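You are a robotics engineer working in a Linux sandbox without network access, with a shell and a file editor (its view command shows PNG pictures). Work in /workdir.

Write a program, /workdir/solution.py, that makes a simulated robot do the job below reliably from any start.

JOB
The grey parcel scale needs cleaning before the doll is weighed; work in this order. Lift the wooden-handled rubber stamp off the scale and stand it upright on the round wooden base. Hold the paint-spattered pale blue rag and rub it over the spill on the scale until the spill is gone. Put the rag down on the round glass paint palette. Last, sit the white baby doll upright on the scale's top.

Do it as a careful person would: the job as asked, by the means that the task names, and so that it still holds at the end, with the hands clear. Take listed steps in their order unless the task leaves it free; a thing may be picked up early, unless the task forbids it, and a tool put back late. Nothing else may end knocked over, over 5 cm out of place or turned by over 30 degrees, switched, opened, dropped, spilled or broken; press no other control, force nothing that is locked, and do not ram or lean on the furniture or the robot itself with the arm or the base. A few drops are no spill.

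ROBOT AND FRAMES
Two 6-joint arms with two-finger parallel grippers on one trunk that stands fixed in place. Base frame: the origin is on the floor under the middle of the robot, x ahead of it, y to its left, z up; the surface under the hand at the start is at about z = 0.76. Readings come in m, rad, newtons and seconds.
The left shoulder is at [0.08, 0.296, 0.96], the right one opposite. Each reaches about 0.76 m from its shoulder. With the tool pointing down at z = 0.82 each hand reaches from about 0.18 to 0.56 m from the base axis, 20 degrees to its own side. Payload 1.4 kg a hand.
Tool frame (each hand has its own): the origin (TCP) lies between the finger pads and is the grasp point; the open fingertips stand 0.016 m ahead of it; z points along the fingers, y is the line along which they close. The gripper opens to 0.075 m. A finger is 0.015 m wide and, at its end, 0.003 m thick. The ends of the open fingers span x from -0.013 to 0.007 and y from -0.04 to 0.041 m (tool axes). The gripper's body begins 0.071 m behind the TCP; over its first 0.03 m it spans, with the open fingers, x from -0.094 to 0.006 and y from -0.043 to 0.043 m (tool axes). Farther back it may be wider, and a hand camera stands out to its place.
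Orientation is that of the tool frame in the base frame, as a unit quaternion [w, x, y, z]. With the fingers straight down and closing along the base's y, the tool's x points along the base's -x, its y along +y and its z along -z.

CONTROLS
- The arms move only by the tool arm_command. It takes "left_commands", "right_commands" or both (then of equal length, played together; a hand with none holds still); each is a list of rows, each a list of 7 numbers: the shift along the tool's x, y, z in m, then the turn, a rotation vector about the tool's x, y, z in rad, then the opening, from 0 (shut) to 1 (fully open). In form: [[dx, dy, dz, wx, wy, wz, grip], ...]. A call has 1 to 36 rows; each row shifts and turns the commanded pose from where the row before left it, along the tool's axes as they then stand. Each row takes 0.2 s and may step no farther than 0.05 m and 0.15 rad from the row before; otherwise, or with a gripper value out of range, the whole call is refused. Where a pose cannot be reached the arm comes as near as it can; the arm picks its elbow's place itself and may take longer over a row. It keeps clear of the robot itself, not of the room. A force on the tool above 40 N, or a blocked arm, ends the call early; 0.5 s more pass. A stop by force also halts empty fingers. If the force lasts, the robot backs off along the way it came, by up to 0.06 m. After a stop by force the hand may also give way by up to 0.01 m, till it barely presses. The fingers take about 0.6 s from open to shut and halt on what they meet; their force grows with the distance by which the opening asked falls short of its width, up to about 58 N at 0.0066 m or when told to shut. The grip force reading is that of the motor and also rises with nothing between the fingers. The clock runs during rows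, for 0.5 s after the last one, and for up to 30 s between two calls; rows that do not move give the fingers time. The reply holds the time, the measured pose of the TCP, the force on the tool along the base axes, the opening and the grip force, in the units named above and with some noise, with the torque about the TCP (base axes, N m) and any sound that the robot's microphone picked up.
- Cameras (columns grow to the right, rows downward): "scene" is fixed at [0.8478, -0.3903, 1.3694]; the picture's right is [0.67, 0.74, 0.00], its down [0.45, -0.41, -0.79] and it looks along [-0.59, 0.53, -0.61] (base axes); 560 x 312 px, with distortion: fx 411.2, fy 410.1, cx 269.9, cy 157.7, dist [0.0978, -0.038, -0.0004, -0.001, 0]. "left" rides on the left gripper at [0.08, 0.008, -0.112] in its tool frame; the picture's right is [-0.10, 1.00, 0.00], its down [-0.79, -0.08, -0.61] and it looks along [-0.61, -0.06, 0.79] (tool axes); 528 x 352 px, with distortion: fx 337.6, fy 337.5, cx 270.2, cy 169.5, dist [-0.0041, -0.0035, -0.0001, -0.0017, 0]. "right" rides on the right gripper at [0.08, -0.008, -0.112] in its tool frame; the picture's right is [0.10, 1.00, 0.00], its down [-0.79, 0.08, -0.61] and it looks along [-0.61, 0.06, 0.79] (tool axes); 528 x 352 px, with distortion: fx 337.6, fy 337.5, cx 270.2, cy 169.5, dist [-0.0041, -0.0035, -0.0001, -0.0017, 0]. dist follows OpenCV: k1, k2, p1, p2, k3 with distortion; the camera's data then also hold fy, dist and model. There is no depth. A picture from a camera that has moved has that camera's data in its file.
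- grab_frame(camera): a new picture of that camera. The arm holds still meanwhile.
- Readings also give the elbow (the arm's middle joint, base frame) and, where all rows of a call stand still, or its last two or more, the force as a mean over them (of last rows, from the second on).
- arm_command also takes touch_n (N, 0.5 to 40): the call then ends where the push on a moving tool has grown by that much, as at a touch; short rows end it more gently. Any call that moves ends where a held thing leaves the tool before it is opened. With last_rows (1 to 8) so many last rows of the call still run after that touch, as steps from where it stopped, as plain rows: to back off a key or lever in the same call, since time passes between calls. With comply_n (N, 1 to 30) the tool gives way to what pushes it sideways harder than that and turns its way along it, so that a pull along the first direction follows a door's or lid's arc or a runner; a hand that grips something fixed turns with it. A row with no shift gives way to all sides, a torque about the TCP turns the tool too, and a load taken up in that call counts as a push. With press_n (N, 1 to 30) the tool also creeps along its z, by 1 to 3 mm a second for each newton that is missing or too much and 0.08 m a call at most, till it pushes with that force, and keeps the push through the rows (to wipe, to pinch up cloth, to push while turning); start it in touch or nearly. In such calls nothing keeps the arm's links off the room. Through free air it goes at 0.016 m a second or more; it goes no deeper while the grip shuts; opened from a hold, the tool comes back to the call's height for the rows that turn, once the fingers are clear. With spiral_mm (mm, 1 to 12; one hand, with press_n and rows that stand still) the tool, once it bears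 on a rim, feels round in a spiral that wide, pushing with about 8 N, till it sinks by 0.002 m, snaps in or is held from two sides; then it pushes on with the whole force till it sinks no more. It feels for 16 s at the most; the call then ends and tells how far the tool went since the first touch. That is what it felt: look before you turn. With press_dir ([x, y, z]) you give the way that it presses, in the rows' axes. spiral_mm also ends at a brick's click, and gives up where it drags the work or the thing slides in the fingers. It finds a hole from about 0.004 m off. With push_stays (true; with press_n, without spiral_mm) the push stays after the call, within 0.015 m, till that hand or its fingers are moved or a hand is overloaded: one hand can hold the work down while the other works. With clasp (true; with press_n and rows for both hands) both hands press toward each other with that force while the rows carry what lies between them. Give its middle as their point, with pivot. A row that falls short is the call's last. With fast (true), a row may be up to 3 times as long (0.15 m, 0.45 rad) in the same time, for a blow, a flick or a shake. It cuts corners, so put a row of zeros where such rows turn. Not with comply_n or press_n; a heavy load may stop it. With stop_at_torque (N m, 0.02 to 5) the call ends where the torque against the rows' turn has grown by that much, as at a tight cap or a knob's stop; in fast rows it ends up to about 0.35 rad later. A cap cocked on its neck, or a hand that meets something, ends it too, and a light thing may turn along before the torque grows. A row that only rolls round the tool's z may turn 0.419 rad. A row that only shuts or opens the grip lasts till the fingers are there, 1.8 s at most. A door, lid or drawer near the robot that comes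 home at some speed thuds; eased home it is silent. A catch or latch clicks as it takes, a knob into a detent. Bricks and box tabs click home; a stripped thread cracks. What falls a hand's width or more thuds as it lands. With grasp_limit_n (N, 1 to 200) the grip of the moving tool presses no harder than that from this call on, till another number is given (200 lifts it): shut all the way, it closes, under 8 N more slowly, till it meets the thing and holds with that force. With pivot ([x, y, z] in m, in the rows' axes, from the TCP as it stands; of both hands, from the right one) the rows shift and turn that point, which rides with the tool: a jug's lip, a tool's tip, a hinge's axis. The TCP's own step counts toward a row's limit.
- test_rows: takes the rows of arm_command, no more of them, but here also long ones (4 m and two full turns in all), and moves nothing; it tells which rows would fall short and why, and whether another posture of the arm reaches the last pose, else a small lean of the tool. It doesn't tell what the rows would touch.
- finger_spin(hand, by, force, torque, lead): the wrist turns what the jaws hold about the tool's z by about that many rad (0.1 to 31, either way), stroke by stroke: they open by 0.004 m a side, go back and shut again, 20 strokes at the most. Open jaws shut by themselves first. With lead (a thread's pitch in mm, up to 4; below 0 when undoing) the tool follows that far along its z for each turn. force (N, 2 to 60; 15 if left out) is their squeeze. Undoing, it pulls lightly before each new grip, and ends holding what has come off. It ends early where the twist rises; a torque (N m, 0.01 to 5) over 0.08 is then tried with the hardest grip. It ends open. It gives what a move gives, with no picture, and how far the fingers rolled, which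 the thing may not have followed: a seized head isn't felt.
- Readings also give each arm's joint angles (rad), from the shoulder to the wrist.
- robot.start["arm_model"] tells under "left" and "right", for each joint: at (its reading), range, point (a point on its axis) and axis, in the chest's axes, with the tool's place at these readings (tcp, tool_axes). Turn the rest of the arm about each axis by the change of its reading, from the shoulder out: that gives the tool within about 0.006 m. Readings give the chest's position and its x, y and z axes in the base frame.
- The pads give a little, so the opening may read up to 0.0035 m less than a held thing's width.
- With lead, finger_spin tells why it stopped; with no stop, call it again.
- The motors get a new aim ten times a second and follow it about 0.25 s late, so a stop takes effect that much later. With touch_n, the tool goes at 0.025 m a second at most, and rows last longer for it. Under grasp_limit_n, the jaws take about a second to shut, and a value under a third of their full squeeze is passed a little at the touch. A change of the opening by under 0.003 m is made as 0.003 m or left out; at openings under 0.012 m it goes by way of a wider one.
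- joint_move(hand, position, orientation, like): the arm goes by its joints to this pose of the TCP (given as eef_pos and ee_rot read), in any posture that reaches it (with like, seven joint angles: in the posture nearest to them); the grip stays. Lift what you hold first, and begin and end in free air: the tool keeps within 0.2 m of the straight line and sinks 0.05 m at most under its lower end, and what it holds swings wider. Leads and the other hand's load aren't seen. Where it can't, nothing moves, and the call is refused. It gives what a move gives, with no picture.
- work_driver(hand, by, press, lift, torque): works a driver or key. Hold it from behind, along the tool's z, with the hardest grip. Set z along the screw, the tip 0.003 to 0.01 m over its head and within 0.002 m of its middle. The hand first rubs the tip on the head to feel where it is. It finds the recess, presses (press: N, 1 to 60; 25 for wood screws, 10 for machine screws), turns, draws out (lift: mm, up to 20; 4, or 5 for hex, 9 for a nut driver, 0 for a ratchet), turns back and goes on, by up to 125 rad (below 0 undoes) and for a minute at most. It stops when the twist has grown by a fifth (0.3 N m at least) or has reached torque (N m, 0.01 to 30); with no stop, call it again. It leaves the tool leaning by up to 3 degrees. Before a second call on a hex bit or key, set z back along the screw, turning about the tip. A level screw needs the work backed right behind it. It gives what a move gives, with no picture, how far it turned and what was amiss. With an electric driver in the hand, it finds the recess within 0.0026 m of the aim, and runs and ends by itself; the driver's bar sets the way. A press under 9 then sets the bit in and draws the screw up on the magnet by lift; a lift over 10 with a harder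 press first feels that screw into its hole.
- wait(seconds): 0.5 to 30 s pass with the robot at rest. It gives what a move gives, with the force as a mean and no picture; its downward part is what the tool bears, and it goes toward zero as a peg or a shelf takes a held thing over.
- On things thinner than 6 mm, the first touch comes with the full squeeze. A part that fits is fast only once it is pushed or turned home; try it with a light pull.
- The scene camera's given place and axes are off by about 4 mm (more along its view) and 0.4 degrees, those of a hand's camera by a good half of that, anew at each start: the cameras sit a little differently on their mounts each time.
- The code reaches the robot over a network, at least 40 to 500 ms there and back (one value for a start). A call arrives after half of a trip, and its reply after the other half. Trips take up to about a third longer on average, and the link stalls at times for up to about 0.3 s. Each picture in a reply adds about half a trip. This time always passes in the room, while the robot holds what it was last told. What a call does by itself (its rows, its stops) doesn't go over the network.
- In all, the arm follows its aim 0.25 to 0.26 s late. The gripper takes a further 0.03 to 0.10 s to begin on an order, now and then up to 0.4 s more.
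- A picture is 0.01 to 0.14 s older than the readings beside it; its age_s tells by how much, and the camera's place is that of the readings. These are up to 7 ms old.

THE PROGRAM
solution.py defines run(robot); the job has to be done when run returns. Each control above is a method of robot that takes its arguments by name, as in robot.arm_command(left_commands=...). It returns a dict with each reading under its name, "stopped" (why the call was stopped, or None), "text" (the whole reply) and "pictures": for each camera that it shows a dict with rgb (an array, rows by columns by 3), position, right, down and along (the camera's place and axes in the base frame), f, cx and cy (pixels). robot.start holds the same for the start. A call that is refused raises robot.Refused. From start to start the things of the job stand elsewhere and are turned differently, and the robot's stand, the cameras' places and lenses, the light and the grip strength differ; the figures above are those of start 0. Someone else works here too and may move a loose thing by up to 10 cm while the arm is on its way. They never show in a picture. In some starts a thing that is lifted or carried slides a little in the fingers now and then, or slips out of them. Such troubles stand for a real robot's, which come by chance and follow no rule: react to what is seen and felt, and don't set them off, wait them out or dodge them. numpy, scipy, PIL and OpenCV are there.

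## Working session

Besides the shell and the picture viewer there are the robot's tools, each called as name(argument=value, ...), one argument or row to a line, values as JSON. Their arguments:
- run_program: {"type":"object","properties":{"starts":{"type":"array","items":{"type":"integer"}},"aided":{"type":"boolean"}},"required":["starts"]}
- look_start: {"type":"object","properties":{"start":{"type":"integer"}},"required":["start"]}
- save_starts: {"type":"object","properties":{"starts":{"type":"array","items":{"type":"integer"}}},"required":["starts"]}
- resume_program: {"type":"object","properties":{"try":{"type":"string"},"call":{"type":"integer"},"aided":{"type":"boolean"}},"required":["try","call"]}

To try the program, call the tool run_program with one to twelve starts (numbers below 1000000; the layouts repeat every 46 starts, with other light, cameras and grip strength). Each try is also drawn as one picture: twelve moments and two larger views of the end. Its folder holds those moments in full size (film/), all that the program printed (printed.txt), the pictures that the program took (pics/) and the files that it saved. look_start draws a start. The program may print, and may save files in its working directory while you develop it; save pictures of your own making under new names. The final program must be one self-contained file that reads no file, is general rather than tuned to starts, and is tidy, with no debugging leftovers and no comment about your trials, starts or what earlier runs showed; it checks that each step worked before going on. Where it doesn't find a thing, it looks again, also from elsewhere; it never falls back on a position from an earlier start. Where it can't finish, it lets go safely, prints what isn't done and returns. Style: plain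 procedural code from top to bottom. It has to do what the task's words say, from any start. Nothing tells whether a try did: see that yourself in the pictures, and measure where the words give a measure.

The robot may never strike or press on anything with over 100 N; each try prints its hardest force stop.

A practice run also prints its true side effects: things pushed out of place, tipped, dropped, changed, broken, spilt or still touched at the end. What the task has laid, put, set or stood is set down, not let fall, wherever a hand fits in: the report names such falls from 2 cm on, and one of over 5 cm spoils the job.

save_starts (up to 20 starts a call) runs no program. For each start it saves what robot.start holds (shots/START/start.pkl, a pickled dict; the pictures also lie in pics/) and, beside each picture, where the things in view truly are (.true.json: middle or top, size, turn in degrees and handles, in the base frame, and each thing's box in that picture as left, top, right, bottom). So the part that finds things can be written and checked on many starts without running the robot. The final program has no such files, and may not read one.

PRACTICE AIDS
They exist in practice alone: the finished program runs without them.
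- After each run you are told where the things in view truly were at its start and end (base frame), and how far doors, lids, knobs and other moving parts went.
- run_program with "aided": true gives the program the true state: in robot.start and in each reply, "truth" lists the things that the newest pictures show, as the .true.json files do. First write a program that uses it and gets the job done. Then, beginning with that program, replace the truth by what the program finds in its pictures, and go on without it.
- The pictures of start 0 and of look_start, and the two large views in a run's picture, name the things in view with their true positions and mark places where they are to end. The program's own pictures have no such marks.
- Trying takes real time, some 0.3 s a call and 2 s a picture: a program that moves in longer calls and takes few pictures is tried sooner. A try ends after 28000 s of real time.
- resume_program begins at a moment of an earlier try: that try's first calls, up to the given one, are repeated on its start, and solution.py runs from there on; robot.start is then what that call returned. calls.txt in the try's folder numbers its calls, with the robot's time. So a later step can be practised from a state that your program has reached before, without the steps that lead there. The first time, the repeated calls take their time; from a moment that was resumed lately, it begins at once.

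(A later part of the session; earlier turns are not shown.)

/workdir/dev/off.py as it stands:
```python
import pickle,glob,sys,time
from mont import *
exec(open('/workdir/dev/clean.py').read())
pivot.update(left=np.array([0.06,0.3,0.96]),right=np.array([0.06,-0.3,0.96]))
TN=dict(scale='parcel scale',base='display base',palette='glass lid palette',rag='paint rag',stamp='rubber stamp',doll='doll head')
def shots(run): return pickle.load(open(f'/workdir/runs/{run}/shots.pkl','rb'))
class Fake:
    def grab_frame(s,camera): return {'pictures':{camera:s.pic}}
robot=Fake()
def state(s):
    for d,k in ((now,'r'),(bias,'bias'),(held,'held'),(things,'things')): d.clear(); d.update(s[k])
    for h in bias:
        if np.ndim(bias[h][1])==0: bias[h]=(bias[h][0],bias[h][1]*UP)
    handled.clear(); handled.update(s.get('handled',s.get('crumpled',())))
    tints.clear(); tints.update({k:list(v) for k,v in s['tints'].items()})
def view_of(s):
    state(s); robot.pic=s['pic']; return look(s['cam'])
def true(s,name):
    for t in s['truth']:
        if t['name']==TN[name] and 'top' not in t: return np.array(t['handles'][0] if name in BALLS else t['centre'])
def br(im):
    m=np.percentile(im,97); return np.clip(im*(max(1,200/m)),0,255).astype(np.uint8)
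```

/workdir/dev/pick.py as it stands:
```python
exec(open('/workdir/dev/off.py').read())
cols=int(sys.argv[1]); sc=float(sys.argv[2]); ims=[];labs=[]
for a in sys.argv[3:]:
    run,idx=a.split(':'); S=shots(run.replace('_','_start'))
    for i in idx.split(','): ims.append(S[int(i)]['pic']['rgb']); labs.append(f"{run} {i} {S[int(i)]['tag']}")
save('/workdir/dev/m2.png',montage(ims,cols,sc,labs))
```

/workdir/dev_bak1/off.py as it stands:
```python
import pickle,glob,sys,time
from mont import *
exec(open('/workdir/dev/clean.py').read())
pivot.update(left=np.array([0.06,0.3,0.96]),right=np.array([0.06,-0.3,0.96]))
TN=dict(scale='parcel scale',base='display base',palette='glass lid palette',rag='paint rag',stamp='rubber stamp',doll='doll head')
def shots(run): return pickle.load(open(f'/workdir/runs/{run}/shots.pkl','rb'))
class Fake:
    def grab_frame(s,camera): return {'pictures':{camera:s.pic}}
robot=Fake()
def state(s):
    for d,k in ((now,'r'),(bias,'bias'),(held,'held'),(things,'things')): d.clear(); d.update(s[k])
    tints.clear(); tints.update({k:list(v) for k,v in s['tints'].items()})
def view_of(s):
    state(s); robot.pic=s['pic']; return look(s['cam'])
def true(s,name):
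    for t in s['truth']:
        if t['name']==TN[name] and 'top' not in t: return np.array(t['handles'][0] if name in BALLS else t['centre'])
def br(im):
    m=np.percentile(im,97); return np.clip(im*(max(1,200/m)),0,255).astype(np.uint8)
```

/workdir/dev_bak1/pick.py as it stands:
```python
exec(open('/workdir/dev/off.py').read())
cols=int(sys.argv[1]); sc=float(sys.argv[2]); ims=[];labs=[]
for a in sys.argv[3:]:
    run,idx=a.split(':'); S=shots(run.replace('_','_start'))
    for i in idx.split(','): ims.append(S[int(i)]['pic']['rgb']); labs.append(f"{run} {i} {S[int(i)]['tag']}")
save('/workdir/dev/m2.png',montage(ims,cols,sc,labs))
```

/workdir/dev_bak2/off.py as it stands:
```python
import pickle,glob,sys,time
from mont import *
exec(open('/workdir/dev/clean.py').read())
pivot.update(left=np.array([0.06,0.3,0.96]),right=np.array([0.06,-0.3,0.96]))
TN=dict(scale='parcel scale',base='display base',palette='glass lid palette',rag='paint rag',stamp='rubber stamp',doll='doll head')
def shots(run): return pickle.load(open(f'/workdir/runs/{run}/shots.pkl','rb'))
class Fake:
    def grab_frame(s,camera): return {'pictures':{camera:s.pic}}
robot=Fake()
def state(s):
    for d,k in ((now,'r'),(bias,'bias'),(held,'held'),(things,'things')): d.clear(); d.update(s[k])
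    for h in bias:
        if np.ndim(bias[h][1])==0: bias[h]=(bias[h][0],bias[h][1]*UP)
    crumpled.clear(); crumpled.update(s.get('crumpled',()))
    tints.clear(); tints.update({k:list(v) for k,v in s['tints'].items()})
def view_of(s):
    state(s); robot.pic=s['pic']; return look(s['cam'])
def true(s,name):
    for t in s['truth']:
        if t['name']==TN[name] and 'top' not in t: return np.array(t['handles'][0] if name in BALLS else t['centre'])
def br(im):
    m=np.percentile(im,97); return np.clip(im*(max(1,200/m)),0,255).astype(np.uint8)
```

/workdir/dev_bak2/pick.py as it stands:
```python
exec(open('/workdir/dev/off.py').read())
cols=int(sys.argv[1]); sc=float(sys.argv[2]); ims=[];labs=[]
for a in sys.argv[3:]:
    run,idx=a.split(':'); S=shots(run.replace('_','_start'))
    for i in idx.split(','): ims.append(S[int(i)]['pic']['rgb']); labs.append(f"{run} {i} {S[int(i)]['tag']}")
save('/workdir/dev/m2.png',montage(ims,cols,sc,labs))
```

```bash
cd /workdir/runs/; for d in 025*; do echo $d; cut -c1-210 $d/log.txt | grep "DROP\|FINAL\|< plan_raise\|< set_down\|grasp False\|left the\|Trace\|Error" | sed 's/array//g; s/op 0.0.*Fz//'; done
```

```text
025_start2393
  70.2   DROP stamp (([0.486, 0.122, 0.793]), ([0.465, 0.119, 0.792]), 88)
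  90.0  < grasp False tcp [0.455, 0.088, 0.847]  0.7 rubber stamp:[0.465, 0.119, 0.792] tilt 88 baby doll:[0.287, -0.097, 0.795] tilt 0
 108.2  < grasp False tcp [0.456, 0.088, 0.846]  -0.6 rubber stamp:[0.465, 0.119, 0.792] tilt 88 baby doll:[0.287, -0.097, 0.795] tilt 0
 126.6  < grasp False tcp [0.457, 0.089, 0.849]  -0.2 rubber stamp:[0.465, 0.119, 0.792] tilt 88 baby doll:[0.287, -0.097, 0.795] tilt 0
 159.7  < grasp False tcp [0.467, 0.103, 0.776]  13.9 rubber stamp:[0.467, 0.106, 0.792] tilt 89 baby doll:[0.287, -0.097, 0.795] tilt 0
 236.4  < set_down None tcp [0.482, -0.035, 0.835]  -1.7 rubber stamp:[0.489, -0.031, 0.789] tilt 94 baby doll:[0.287, -0.097, 0.795] tilt 0
 248.0   < plan_raise None 
 248.0 FINAL stamp False (([ 0.509, -0.022,  0.788]), ([ 0.489, -0.031,  0.789]), 94)
 285.1   DROP doll (([0.448, 0.026, 0.795]), ([0.388, 0.004, 0.786]), 84)
 341.7   < plan_raise (left,<(3, 3)>,([0.309, 0.173, 0.908],<(3, 3)>)) 
 349.6   < grasp False tcp [0.46, 0.026, 0.951]  -1.0 rubber stamp:[0.489, -0.031, 0.789] tilt 94 baby doll:[0.388, 0.004, 0.786] tilt 84
 370.4   < plan_raise (left,<(3, 3)>,([0.307, 0.173, 0.908],<(3, 3)>)) 
 384.5   < grasp False tcp [0.46, 0.027, 0.853]  2.0 rubber stamp:[0.489, -0.031, 0.789] tilt 94 baby doll:[0.388, 0.004, 0.786] tilt 84
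 408.7   < plan_raise (left,<(3, 3)>,([0.308, 0.173, 0.908],<(3, 3)>)) 
 438.1   < grasp False tcp [0.471, 0.026, 0.805]  1.9 rubber stamp:[0.491, -0.032, 0.789] tilt 94 baby doll:[0.399, 0.011, 0.787] tilt 84
 504.7   < plan_raise (left,<(3, 3)>,([0.308, 0.173, 0.908],<(3, 3)>)) 
 518.0   < grasp False tcp [0.47, 0.04, 0.829]  -0.1 rubber stamp:[0.491, -0.032, 0.789] tilt 94 baby doll:[0.399, 0.013, 0.786] tilt 84
 585.1   < plan_raise (left,<(3, 3)>,([0.308, 0.173, 0.908],<(3, 3)>)) 
 610.2   < grasp False tcp [0.473, 0.027, 0.805]  2.3 rubber stamp:[0.491, -0.032, 0.789] tilt 94 baby doll:[0.401, 0.011, 0.787] tilt 84
 675.5   < plan_raise (left,<(3, 3)>,([0.308, 0.173, 0.908],<(3, 3)>)) 
 700.9   < grasp False tcp [0.475, 0.027, 0.804]  3.2 rubber stamp:[0.491, -0.032, 0.789] tilt 94 baby doll:[0.402, 0.011, 0.787] tilt 83
 767.2   < plan_raise (left,<(3, 3)>,([0.308, 0.173, 0.908],<(3, 3)>)) 
 792.7   < grasp False tcp [0.474, 0.031, 0.803]  3.2 rubber stamp:[0.491, -0.032, 0.789] tilt 94 baby doll:[0.402, 0.014, 0.787] tilt 83
 803.1 FINAL doll False (([0.459, 0.042, 0.795]), ([0.4  , 0.017, 0.786]), 84)
025_start2395
  62.5   DROP stamp (([ 0.337, -0.086,  0.776]), ([ 0.358, -0.08 ,  0.776]), 89)
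  83.6   < plan_raise (right,<(3, 3)>,([0.294, 0.074, 0.869],<(3, 3)>)) 
  94.0   < grasp False tcp [0.303, -0.091, 0.809]  -1.5 rubber stamp:[0.293, -0.116, 0.776] tilt 89 baby doll:[0.303, -0.243, 0.795] tilt 0
 158.0   < plan_raise None 
 158.0 FINAL stamp False (([ 0.273, -0.123,  0.776]), ([ 0.293, -0.116,  0.776]), 89)
 190.9   DROP doll (([ 0.303, -0.064,  0.879]), ([ 0.323, -0.097,  0.827]), 34)
 227.9  < grasp False tcp [0.28, -0.03, 0.852]  1.1 rubber stamp:[0.285, -0.12, 0.776] tilt 89 baby doll:[0.301, -0.094, 0.827] tilt 33
 271.0  < set_down None tcp [0.284, 0.077, 0.971]  3.0 rubber stamp:[0.261, -0.137, 0.776] tilt 89 baby doll:[0.29, 0.032, 0.804] tilt 84
 338.9   < plan_raise (right,<(3, 3)>,([0.292, 0.074, 0.908],<(3, 3)>)) 
 345.8   < grasp False tcp [0.36, -0.068, 0.883]  2.2 rubber stamp:[0.261, -0.137, 0.776] tilt 89 baby doll:[0.29, 0.032, 0.804] tilt 84
 425.8   < plan_raise (right,<(3, 3)>,([0.294, 0.073, 0.908],<(3, 3)>)) 
 495.6   < set_down None tcp [0.312, 0.019, 0.808]  0.9 rubber stamp:[0.261, -0.137, 0.776] tilt 89 baby doll:[0.267, 0.048, 0.804] tilt 84
 515.1   < plan_raise (right,<(3, 3)>,([0.294, 0.073, 0.908],<(3, 3)>)) 
 580.2   < set_down None tcp [0.31, 0.037, 0.802]  2.0 rubber stamp:[0.261, -0.137, 0.776] tilt 89 baby doll:[0.256, 0.06, 0.804] tilt 84
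 599.2   < plan_raise (left,<(3, 3)>,([0.293, 0.073, 0.908],<(3, 3)>)) 
 665.1   < set_down None tcp [0.291, 0.073, 0.861]  0.0 rubber stamp:[0.261, -0.137, 0.776] tilt 89 baby doll:[0.263, 0.001, 0.804] tilt 83
 682.8   < plan_raise (left,<(3, 3)>,([0.294, 0.074, 0.908],<(3, 3)>)) 
 751.4   < set_down None tcp [0.298, 0.061, 0.807]  -0.4 rubber stamp:[0.261, -0.137, 0.776] tilt 89 baby doll:[0.238, 0.018, 0.803] tilt 84
 759.5 FINAL doll False (([0.293, 0.051, 0.811]), ([0.238, 0.018, 0.803]), 84)
025_start2398
  59.4   DROP stamp (([0.41 , 0.018, 0.821]), ([0.41 , 0.018, 0.799]), 0)
 105.1  < set_down None tcp [0.446, -0.115, 0.882]  -1.7 rubber stamp:[0.492, -0.103, 0.811] tilt 0 baby doll:[0.277, -0.239, 0.795] tilt 0
 111.5 FINAL stamp True (([ 0.492, -0.103,  0.833]), ([ 0.492, -0.103,  0.811]), 0)
 142.8   DROP doll (([ 0.343, -0.042,  0.795]), ([ 0.293, -0.082,  0.785]), 83)
 156.9   < plan_raise (left,<(3, 3)>,([0.283, 0.118, 0.908],<(3, 3)>)) 
 224.7   < set_down None tcp [0.327, -0.034, 0.798]  -0.2 rubber stamp:[0.492, -0.103, 0.811] tilt 0 baby doll:[0.284, -0.034, 0.787] tilt 85
 288.5   < plan_raise (right,<(3, 3)>,([0.284, 0.117, 0.908],<(3, 3)>)) 
 296.4   < grasp False tcp [0.322, -0.025, 0.843]  0.7 rubber stamp:[0.492, -0.103, 0.811] tilt 0 baby doll:[0.284, -0.034, 0.787] tilt 85
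 359.9   < plan_raise (right,<(3, 3)>,([0.283, 0.117, 0.908],<(3, 3)>)) 
 369.3   < grasp False tcp [0.32, -0.025, 0.842]  -1.5 rubber stamp:[0.492, -0.103, 0.811] tilt 0 baby doll:[0.284, -0.034, 0.787] tilt 85
 432.9   < plan_raise (right,<(3, 3)>,([0.284, 0.118, 0.908],<(3, 3)>)) 
 441.1   < grasp False tcp [0.335, -0.03, 0.836]  2.4 rubber stamp:[0.492, -0.103, 0.811] tilt 0 baby doll:[0.284, -0.034, 0.787] tilt 85
 506.1   < plan_raise (right,<(3, 3)>,([0.284, 0.117, 0.908],<(3, 3)>)) 
 514.7   < grasp False tcp [0.32, -0.026, 0.841]  1.4 rubber stamp:[0.492, -0.103, 0.811] tilt 0 baby doll:[0.284, -0.034, 0.787] tilt 85
 579.8   < plan_raise (right,<(3, 3)>,([0.284, 0.117, 0.908],<(3, 3)>)) 
 588.3   < grasp False tcp [0.338, -0.029, 0.834]  1.8 rubber stamp:[0.492, -0.103, 0.811] tilt 0 baby doll:[0.284, -0.034, 0.787] tilt 85
 650.6   < plan_raise (right,<(3, 3)>,([0.284, 0.117, 0.908],<(3, 3)>)) 
 658.8   < grasp False tcp [0.322, -0.026, 0.846]  1.2 rubber stamp:[0.492, -0.103, 0.811] tilt 0 baby doll:[0.284, -0.034, 0.787] tilt 85
 667.8 FINAL doll False (([ 0.346, -0.019,  0.794]), ([ 0.284, -0.034,  0.787]), 85)
025_start2402
  56.3   DROP stamp (([ 0.492, -0.108,  0.788]), ([ 0.483, -0.088,  0.783]), 77)
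 121.5 FINAL stamp False (([ 0.492, -0.108,  0.788]), ([ 0.483, -0.088,  0.783]), 77)
 149.5   DROP doll (([ 0.263, -0.075,  0.86 ]), ([ 0.265, -0.075,  0.795]), 0)
 189.3  < set_down None tcp [0.287, 0.056, 0.936]  -3.2 rubber stamp:[0.483, -0.088, 0.783] tilt 77 baby doll:[0.299, 0.072, 0.813] tilt 0
 195.7 FINAL doll True (([0.297, 0.072, 0.878]), ([0.299, 0.072, 0.813]), 0)
025_start2405
  60.7   DROP stamp (([0.505, 0.072, 0.798]), ([0.486, 0.065, 0.789]), 66)
 119.8  < set_down None tcp [0.503, -0.084, 0.832]  -0.9 rubber stamp:[0.512, -0.062, 0.788] tilt 89 baby doll:[0.231, -0.064, 0.795] tilt 0
 129.3   < plan_raise None 
 129.3 FINAL stamp False (([ 0.533, -0.057,  0.788]), ([ 0.512, -0.062,  0.788]), 89)
 160.0   DROP doll (([ 0.303, -0.013,  0.86 ]), ([ 0.303, -0.011,  0.795]), 0)
 209.4  < set_down None tcp [0.284, 0.098, 0.936]  -1.6 rubber stamp:[0.512, -0.062, 0.788] tilt 89 baby doll:[0.301, 0.118, 0.813] tilt 0
 216.1 FINAL doll True (([0.301, 0.116, 0.878]), ([0.301, 0.118, 0.813]), 0)
```

```bash
cd /workdir/runs/; f(){ awk -v a=$2 -v b=$3 '$1>a && $1<b' 025_start$1/log.txt | grep -v "find \|spot scale\|> plan\|feel_d" | sed 's/rubber stamp:.*baby//; s/shift \[[^]]*\]//' | cut -c1-150; echo; }; f 2398 148 226; f 2398 288 297; f 2395 83 95;  f 2395 420 515; cd ../dev; python pick.py 4 0.65 025_2398:30,33,36,38 025_2395:12,13,14,15 | tail -n1
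```

```text
 150.7   spot doll #31 right [0.335, -0.04, 0.785, 3.665] r [0.74] other 0.37  err [ -8   2 -10] 1.1s
 152.8   spot doll #32 right [0.331, -0.042, 0.786, 3.927] r [0.92] other 0.45  err [-12   0  -9] 0.8s
 152.8  > raise_fallen doll
 156.9   < plan_raise (left,<(3, 3)>,([0.283, 0.118, 0.908],<(3, 3)>)) 
 156.9   > grasp left doll <(3, 3)>
 164.3    spot doll #33 left [0.326, -0.052, 0.796, 3.491] r [0.79] other 0.65  err [-17 -10   1] 1.7s
 167.3    spot doll #34 left [0.328, -0.048, 0.8, 3.927] r [0.73] other None  err [-15  -6   5] 1.5s
 171.4    spot doll #35 left [0.33, -0.047, 0.801, 3.84] r [0.73] other None  err [-13  -5   6] 1.4s
 175.5    spot doll #36 left [0.316, -0.058, 0.792, 3.665] r [0.64] other None  err [-28 -15  -3] 1.0s
 177.9    spot doll #37 left [0.32, -0.055, 0.795, 4.014] r [0.61] other None  err [-24 -12   0] 1.0s
 180.8    spot doll #38 left [0.328, -0.048, 0.8, 4.102] r [0.68] other None  err [-16  -5   5] 1.3s
 183.9   < grasp True tcp [0.321, -0.056, 0.791] op 0.0528 28.5 Fz -0.7  doll:[0.293, -0.083, 0.785] tilt 83
 189.8   > set_down left
 224.7   < set_down None tcp [0.327, -0.034, 0.798] op 0.0745 0.0 Fz -0.2  doll:[0.284, -0.034, 0.787] tilt 85

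 288.5  > raise_fallen doll
 288.5   < plan_raise (right,<(3, 3)>,([0.284, 0.117, 0.908],<(3, 3)>)) 
 288.5   > grasp right doll <(3, 3)>
 293.6    spot doll #56 right [0.325, -0.023, 0.794, 1.396] r [0.56] other None  err [-21  -4   0] 1.3s
 296.4    MISS doll #57 right  r [0] other 0.39 shift None err None 1.4s
 296.4   < grasp False tcp [0.322, -0.025, 0.843] op 0.0749 0.0 Fz 0.7  doll:[0.284, -0.034, 0.787] tilt 85

  83.6   < plan_raise (right,<(3, 3)>,([0.294, 0.074, 0.869],<(3, 3)>)) 
  83.6   > grasp right stamp <(3, 3)>
  88.2    MOVED rubber stamp [ 0.358 -0.08   0.776] -> [ 0.331 -0.095  0.776] 108.0 89
  89.5    MOVED rubber stamp [ 0.331 -0.095  0.776] -> [ 0.313 -0.105  0.776] 108.0 89
  89.5    MISS stamp #19 right  r [0] other 0.49 shift None err None 1.3s
  89.5    MOVED rubber stamp [ 0.313 -0.105  0.776] -> [ 0.293 -0.116  0.776] 108.0 89
  94.0    MISS stamp #20 right  r [0] other 0.34 shift None err None 1.4s
  94.0   < grasp False tcp [0.303, -0.091, 0.809] op 0.0745 0.2 Fz -1.5  doll:[0.303, -0.243, 0.795] tilt 0

 421.2   spot doll #104 left [0.323, -0.026, 0.802, 2.182] r [0.86] other 0.46  err [  6   0 -11] 0.8s
 425.8  > raise_fallen doll
 425.8   < plan_raise (right,<(3, 3)>,([0.294, 0.073, 0.908],<(3, 3)>)) 
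 425.8   > grasp right doll <(3, 3)>
 432.6    spot doll #105 right [0.3, -0.012, 0.807, 2.705] r [0.8] other 0.35  err [-17  14  -6] 1.3s
 435.3    spot doll #106 right [0.3, -0.012, 0.807, 2.88] r [0.83] other None  err [-17  14  -6] 1.5s
 439.3    spot doll #107 right [0.303, -0.016, 0.81, 2.443] r [0.67] other None  err [-14  10  -3] 1.6s
 443.0    spot doll #108 right [0.305, -0.018, 0.81, 2.094] r [0.69] other None  err [-12   8  -3] 1.5s
 447.2    spot doll #109 right [0.304, -0.016, 0.81, 1.92] r [0.63] other None  err [-13  10  -3] 1.3s
 450.7   < grasp True tcp [0.304, -0.02, 0.803] op 0.0543 29.0 Fz 1.4  doll:[0.29, 0.032, 0.804] tilt 84
 456.7   > set_down right
 495.6   < set_down None tcp [0.312, 0.019, 0.808] op 0.0747 0.1 Fz 0.9  doll:[0.267, 0.048, 0.804] tilt 84
 504.7  < raise_fallen True 
 510.5   spot doll #111 right [0.315, 0.013, 0.811, 2.618] r [0.79] other 0.32  err [-4  3 -2] 1.1s
 510.5  > raise_fallen doll
```

```bash
cd /workdir; ls; ls dev; wc -l dev/a_head.py dev/b_motion.py dev/c_vision.py dev/d_job.py dev/z_log.py; cat dev/build.sh
```

```text
__pycache__
dev
dev_bak1
dev_bak2
pics
runs
shots
solution.py
start0
a_head.py
b_motion.py
bias.pkl
build.sh
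c_vision.py
clean.py
d_job.py
data.py
ed.py
f_drop2.py
f_dropdata.py
f_sw.py
f_tp.py
f_up.py
feat.pkl
geo.py
gt.pkl
gt.py
gtall.py
kin.py
lib0.py
m1.png
m2.png
mont.py
off.py
p1_motion.py
p2_vision.py
p3_aided.py
pick.py
q1_motion.py
show.py
stats.py
t_cal.py
t_circ.py
t_col.py
t_det.py
t_err.py
t_feat.py
t_gr.py
t_head.py
t_heap.py
t_kin2.py
t_lean.py
t_ly.py
t_ly2.py
t_over.py
t_place.py
t_size.py
t_spill.py
t_up.py
t_up2.py
t_vis.py
v_ball.py
v_end.py
v_fit.py
v_heap.py
v_lay.py
v_ly.py
z_log.py
   68 dev/a_head.py
  226 dev/b_motion.py
  382 dev/c_vision.py
  456 dev/d_job.py
   73 dev/z_log.py
 1205 total
#!/bin/bash
cd /workdir/dev
cat a_head.py b_motion.py c_vision.py d_job.py > clean.py
if [ "$1" = clean ]; then cp clean.py ../solution.py; else
(cat clean.py; echo; echo "WRAP='calibrate find grasp plan_carry carry_over look_past_load set_down stands_on stand_on take_rag look_past_rag inspect_scale rub lay_rag lies_on_palette has_moved feel_down pinch raise_fallen plan_raise'.split()"; cat z_log.py; [ -n "$1" ] && cat $1) > ../solution.py; fi
python -m py_compile ../solution.py && wc -l clean.py
```

```bash
cd /workdir/dev; cat a_head.py b_motion.py
```

```text
"""Clean the parcel scale and sit the doll on it.

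Order of work: stamp from the scale to the wooden base, wipe the spill with the rag,
rag to the palette, doll onto the scale.  Lengths are in metres, in the base frame.
A thing's place is (x, y, z, yaw): that of its top, or of the stamp's knob or the doll's head;
if one of these two has toppled, yaw is the heading from there to the rest of it.
"""
import functools
import itertools

import cv2
import numpy as np
from scipy.ndimage import gaussian_filter1d
from scipy.optimize import least_squares
from scipy.spatial.transform import Rotation

UP = np.array([0.0, 0.0, 1.0])
HANDS = ("left", "right")
OTHER = {"left": "right", "right": "left"}

# The flat things.
TABLE = 0.76
TOPS = {"scale": TABLE + 0.018, "base": TABLE + 0.012, "palette": TABLE + 0.013, "rag": TABLE + 0.002}
RADII = {"scale": 0.085, "base": 0.049, "palette": 0.085, "rag": 0.099}
SYMMETRY = {"scale": 2 * np.pi, "rag": np.pi / 2}
SCALE_HALF = np.array([0.110, 0.085])
PAN = np.array([0.018, 0.0, 0.0])                     # middle of the weighing top, in the scale's axes
RUB_HALF = 0.058                                      # the fingers stay this near to that middle
DISPLAY, BUTTON = (-0.085, 0.0), (-0.086, -0.054)

# The tall things are held by a ball: the stamp's knob, the doll's head.
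BALLS = {"stamp": 0.0155, "doll": 0.0285}
STANDS = {"stamp": 0.061, "doll": 0.100}              # the ball's middle over the thing's foot
NECKS = {"stamp": 0.2, "doll": 0.35}                  # radii under that middle where the neck begins
# What hangs under the TCP when a thing is held, as rings: (radius, height).
LOADS = {"stamp": [(0.015, 0.012), (0.035, -0.04), (0.035, -0.061)],
         "doll": [(0.028, 0.015), (0.065, -0.04), (0.075, -0.1)],
         "rag": [(0.03, 0.0), (0.045, -0.06), (0.045, -0.125)]}

# Where a hand that holds one of them sees its target from: so far short of it, so far beside it.
OUTLOOKS = {"stamp": [(0.10, 0.13), (0.05, 0.12), (0.15, 0.17)], "doll": [(0.15, 0.09), (0.20, 0.12), (0.11, 0.07)]}

# Vision.
CELL = 0.003                                          # of top views
FAINT_EDGE = 0.01
TRUST = {"scale": 60, "base": 8, "palette": 8, "rag": 2, "stamp": 12, "doll": 5}   # weight of an outline
GOOD = {"scale": 0.7, "base": 0.82, "palette": 0.75, "rag": 0.55, "stamp": 0.92, "doll": 0.72}

# The robot.
TRAVEL_HEIGHT = 0.945                                 # the whole hand is higher than the doll here
SLAB_FRONT, SLAB_TOP = 0.16, 0.855                    # of the slab that carries the arms
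PAD_X = -0.003                                        # the middle of the finger pads, along the tool's x
WRIST = np.array([-0.044, 0.0, -0.240])               # the wrist's pitch joint, in tool axes
REACH = 0.5                                           # from shoulder to wrist, short of a stretched arm
LEANS = np.radians([0, 8, 16, 22, 28, 34, 40, 46, 52, 58, -10, -20])
TWISTS = (0.0, 0.3, -0.3, 0.6, -0.6, 0.9, -0.9)       # of the hand against the arm's heading
MARGINS = (0.018, 0.003)                              # room wanted, room needed

robot = None
now = {}            # newest readings
grip = {}           # opening last asked of each hand
held = {}           # what each hand holds
pivot = {}          # each arm's upright first axis
bias = {}           # each calibrated hand's true axes in its read axes, and its true place less the read one
tints = {}          # the table's colour in each camera's pictures
things = {}         # each thing's place when last seen
overview = {}       # each thing's place when last seen by the scene camera
handled = set()     # things that the fingers have been at, so that they may lie crumpled or toppled


# ---------------------------------------------------------------- geometry

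def turn(vector):
    return Rotation.from_rotvec(vector).as_matrix()


def flat(vector):
    return np.linalg.norm(np.asarray(vector)[..., :2], axis=-1)


def ramp(value, zero, one):
    return np.clip((value - zero) / (one - zero), 0.0, 1.0)


def at_height(point, z):
    return np.array([point[0], point[1], z])


def heading(angle):
    return np.array([np.cos(angle), np.sin(angle), 0.0])


def attitude(yaw, lean):
    """Tool axes: fingers down, then leaning toward the heading yaw."""
    return turn([0, 0, yaw]) @ turn([0, -lean, 0]) @ np.diag([-1.0, 1.0, -1.0])


def bearing(hand, point):
    """Heading of a point as seen from the arm's first axis."""
    return np.arctan2(point[1] - pivot[hand][1], point[0] - pivot[hand][0])


def polar(hand, distance, angle, z):
    return at_height(pivot[hand] + distance * heading(angle), z)


def on_scale(points):
    """From the scale's axes to the base frame."""
    return things["scale"][:3] + points @ turn([0, 0, things["scale"][3]]).T


def floor(points):
    """Height of the surface under these points."""
    height = np.full(points.shape[:-1], TABLE)
    if "scale" in things:
        local = (points - things["scale"][:3]) @ turn([0, 0, things["scale"][3]])
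        height = np.where((abs(local[..., :2]) < SCALE_HALF).all(-1), TOPS["scale"], height)
    if "base" in things:
        height = np.where(flat(points - things["base"][:3]) < RADII["base"], TOPS["base"], height)
    return height


def is_toppled(name, place):
    return name in BALLS and place[2] < TABLE + STANDS[name] - 0.018


def load_points(name):
    return np.array([at_height(radius * heading(k * np.pi / 6), z) for radius, z in LOADS[name] for k in range(12)])


# ---------------------------------------------------------------- moving the arms

def read_pose(hand):
    w, x, y, z = now[hand + "_ee_rot"]
    return np.array(now[hand + "_eef_pos"]), Rotation.from_quat([x, y, z, w]).as_matrix()


def pose(hand):
    """The tool's pose, freed of the error that its camera has shown."""
    (point, axes), (spin, shift) = read_pose(hand), bias.get(hand, (np.eye(3), 0.0))
    return point + shift, axes @ spin


def as_read(hand, point, axes):
    spin, shift = bias.get(hand, (np.eye(3), 0.0))
    return point - shift, axes @ spin.T


def path(hand, start, end, step=0.03):
    """Poses from start to end, in an arc round the arm's first axis."""
    (p0, axes0), (p1, axes1) = start, end
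    a0, a1 = bearing(hand, p0), bearing(hand, p1)
    r0, r1 = flat(p0 - pivot[hand]), flat(p1 - pivot[hand])
    twist = Rotation.from_matrix(axes0.T @ turn([0, 0, a0 - a1]) @ axes1).as_rotvec()
    length = np.linalg.norm([r1 - r0, (a1 - a0) * max(r0, r1), p1[2] - p0[2]])
    count = int(max(length / step, (np.linalg.norm(twist) + abs(a1 - a0)) / 0.13)) + 1
    return [(polar(hand, r0 + t * (r1 - r0), a0 + t * (a1 - a0), p0[2] + t * (p1[2] - p0[2])),
             turn([0, 0, t * (a1 - a0)]) @ axes0 @ turn(t * twist)) for t in np.arange(1, count + 1) / count]


def path_through(hand, stops, step=0.03):
    return [p for start, end in zip([pose(hand)] + stops, stops) for p in path(hand, start, end, step)]


def rows_through(hand, poses):
    poses = [as_read(hand, *p) for p in poses]
    rows = []
    for (p0, axes0), (p1, axes1) in zip([read_pose(hand)] + poses, poses):
        spin = Rotation.from_matrix(axes0.T @ axes1).as_rotvec()
        rows.append([float(v) for v in (*axes0.T @ (p1 - p0), *spin, grip[hand])])
    return rows


def fills_grip(hand, name):
    """Whether the shut fingers stand as far apart as they do with this thing between them."""
    opening = now[hand + "_opening"]
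    return abs(opening - 2 * BALLS[name]) < 0.4 * BALLS[name] + 0.002 if name in BALLS else opening > 0.001


def play(hand, rows, **options):
    """Run rows.  Returns whether they ran to their end without anything leaving the fingers."""
    for first in range(0, len(rows), 36):
        now.update(robot.arm_command(**{hand + "_commands": rows[first:first + 36]}, **options))
        stopped = now["stopped"]
        if stopped and hand in held:
            now.update(robot.wait(seconds=1.5))
        if hand in held and not fills_grip(hand, held[hand]):
            name = held.pop(hand)
            things[name] = np.append(at_height(pose(hand)[0], things[name][2]), 0.0)
            return False
        if stopped:
            return False
    return True


def move(hand, point, axes=None, step=0.03, within=None):
    """Move the tool; with `within`, make up for the soft joints till it is that near."""
    goal = (np.array(point[:3]), pose(hand)[1] if axes is None else axes)
    for _ in range(4):
        if not play(hand, rows_through(hand, path_through(hand, [goal], step))):
            return False
        if within is None or not within < np.linalg.norm(pose(hand)[0] - goal[0]) < 0.04:
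            break
    return True


def nudge(hand, shift):
    """Shift the commanded pose by a small vector of the base frame."""
    return play(hand, [[float(v) for v in (*read_pose(hand)[1].T @ shift, 0, 0, 0, grip[hand])]])


def set_grip(hand, opening, **options):
    grip[hand] = opening
    play(hand, [[0, 0, 0, 0, 0, 0, opening]], **options)


def travel(hand, point, axes, within=None):
    """Go to a pose by way of the height at which the hand clears everything."""
    if pose(hand)[0][2] < TRAVEL_HEIGHT - 0.012:
        if not move(hand, at_height(pose(hand)[0], TRAVEL_HEIGHT), within=0.012):
            return False
    if point[2] < TRAVEL_HEIGHT - 0.012 and not move(hand, at_height(point, TRAVEL_HEIGHT), axes, step=0.04):
        return False
    return move(hand, point, axes, step=0.04, within=within)


def park(hand):
    """Take the hand up and out to its own side."""
    side = 0.7 * np.sign(pivot[hand][1])
    point = polar(hand, 0.22, side, TRAVEL_HEIGHT if hand in held else 0.98)
    return np.linalg.norm(pose(hand)[0] - point) < 0.03 or travel(hand, point, attitude(side, 0.0))


def feel_down(hand, lowest, force=6.0):
    """Lower the tool in small steps till it stands still and presses with `force`.

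    Friction in the joints shows both as force and as short stalls, so both signs are needed.
    Returns whether the tool met something above `lowest`."""
    if not nudge(hand, -0.01 * UP):
        return False
    heights = [pose(hand)[0][2]]
    while heights[-1] > lowest and nudge(hand, -0.003 * UP):
        heights.append(pose(hand)[0][2])
        stalled = np.sum(np.array(heights) < heights[-1] + 0.0025) - 1
        push = now[hand + "_wrist_force"][2]
        if stalled >= force / 1.2 or (stalled >= 2 and push > force) or push > force + 8:
            return True
    return False


# ---------------------------------------------------------------- choosing how to hold the hand

def hand_points(opening):
    """Points on the outside of the gripper and its camera, in tool axes."""
    points = [(x, y, z) for x in (-0.094, -0.044, 0.006) for y in (-0.045, 0, 0.045) for z in (-0.071, -0.1)]
    points += [(x, y, z) for x in (0.06, 0.1) for y in (-0.03, 0, 0.03) for z in (-0.095, -0.135)]
    points += [(0.03, 0, -0.12), (-0.01, 0, -0.17), (0.0, 0, -0.24)]
    finger = [(0, 0.003, 0.016), (0, 0.008, -0.015), (0, 0.025, -0.05), (-0.05, 0.012, -0.035)]
    return np.array(points + [(x, side * (y + opening / 2), z) for x, y, z in finger for side in (-1, 1)])


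def room(hand, name, poses):
    """Least room of a hand at work on one thing: to the slab, the other tall things and the end of its reach."""
    shape = hand_points(now[hand + "_opening"] if hand in held else 0.075)
    points = np.vstack([point + shape @ axes.T for point, axes in poses]
                       + [point + load_points(name) for point, _ in poses if held.get(hand) in BALLS])
    wrists = np.array([point + axes @ WRIST - pivot[hand] for point, axes in (as_read(hand, *p) for p in poses)])
    gaps = [REACH - np.hypot(flat(wrists) - 0.02, wrists[:, 2]),
            np.maximum(points[:, 0] - SLAB_FRONT, points[:, 2] - SLAB_TOP)]
    for other in BALLS.keys() & things.keys() - {name}:
        ball, radius, foot = things[other][:3], BALLS[other], LOADS[other][-1][0]
        for wide, top in ((radius + 0.004, radius + 0.003), (foot, -0.03)):
            gaps.append(np.maximum(flat(points - ball) - wide, points[:, 2] - ball[2] - top))
    return np.concatenate(gaps).min()


def feasible(hand, poses):
    """Whether the arm, coming from above, gets to these poses."""
    angle = bearing(hand, poses[0][0])
    entry = (polar(hand, 0.3, angle, TRAVEL_HEIGHT), attitude(angle, 0.2))
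    return "short" not in robot.test_rows(**{hand + "_commands": rows_through(hand, [entry] + poses)})["text"]


def suits(hand, name, poses, margin=MARGINS[-1]):
    return room(hand, name, poses) > margin and feasible(hand, poses)


def choose_axes(hand, name, points, leans=LEANS, back=0.0, margins=MARGINS):
    """The first tool axes that suit these points and a spot `back` behind the first of them, or None."""
    for margin, lean, twist in itertools.product(margins, leans, TWISTS):
        axes = attitude(bearing(hand, points[0]) + twist, lean)
        if suits(hand, name, [(point, axes) for point in [points[0] - back * axes[:, 2], *points]], margin):
            return axes
    return None
```

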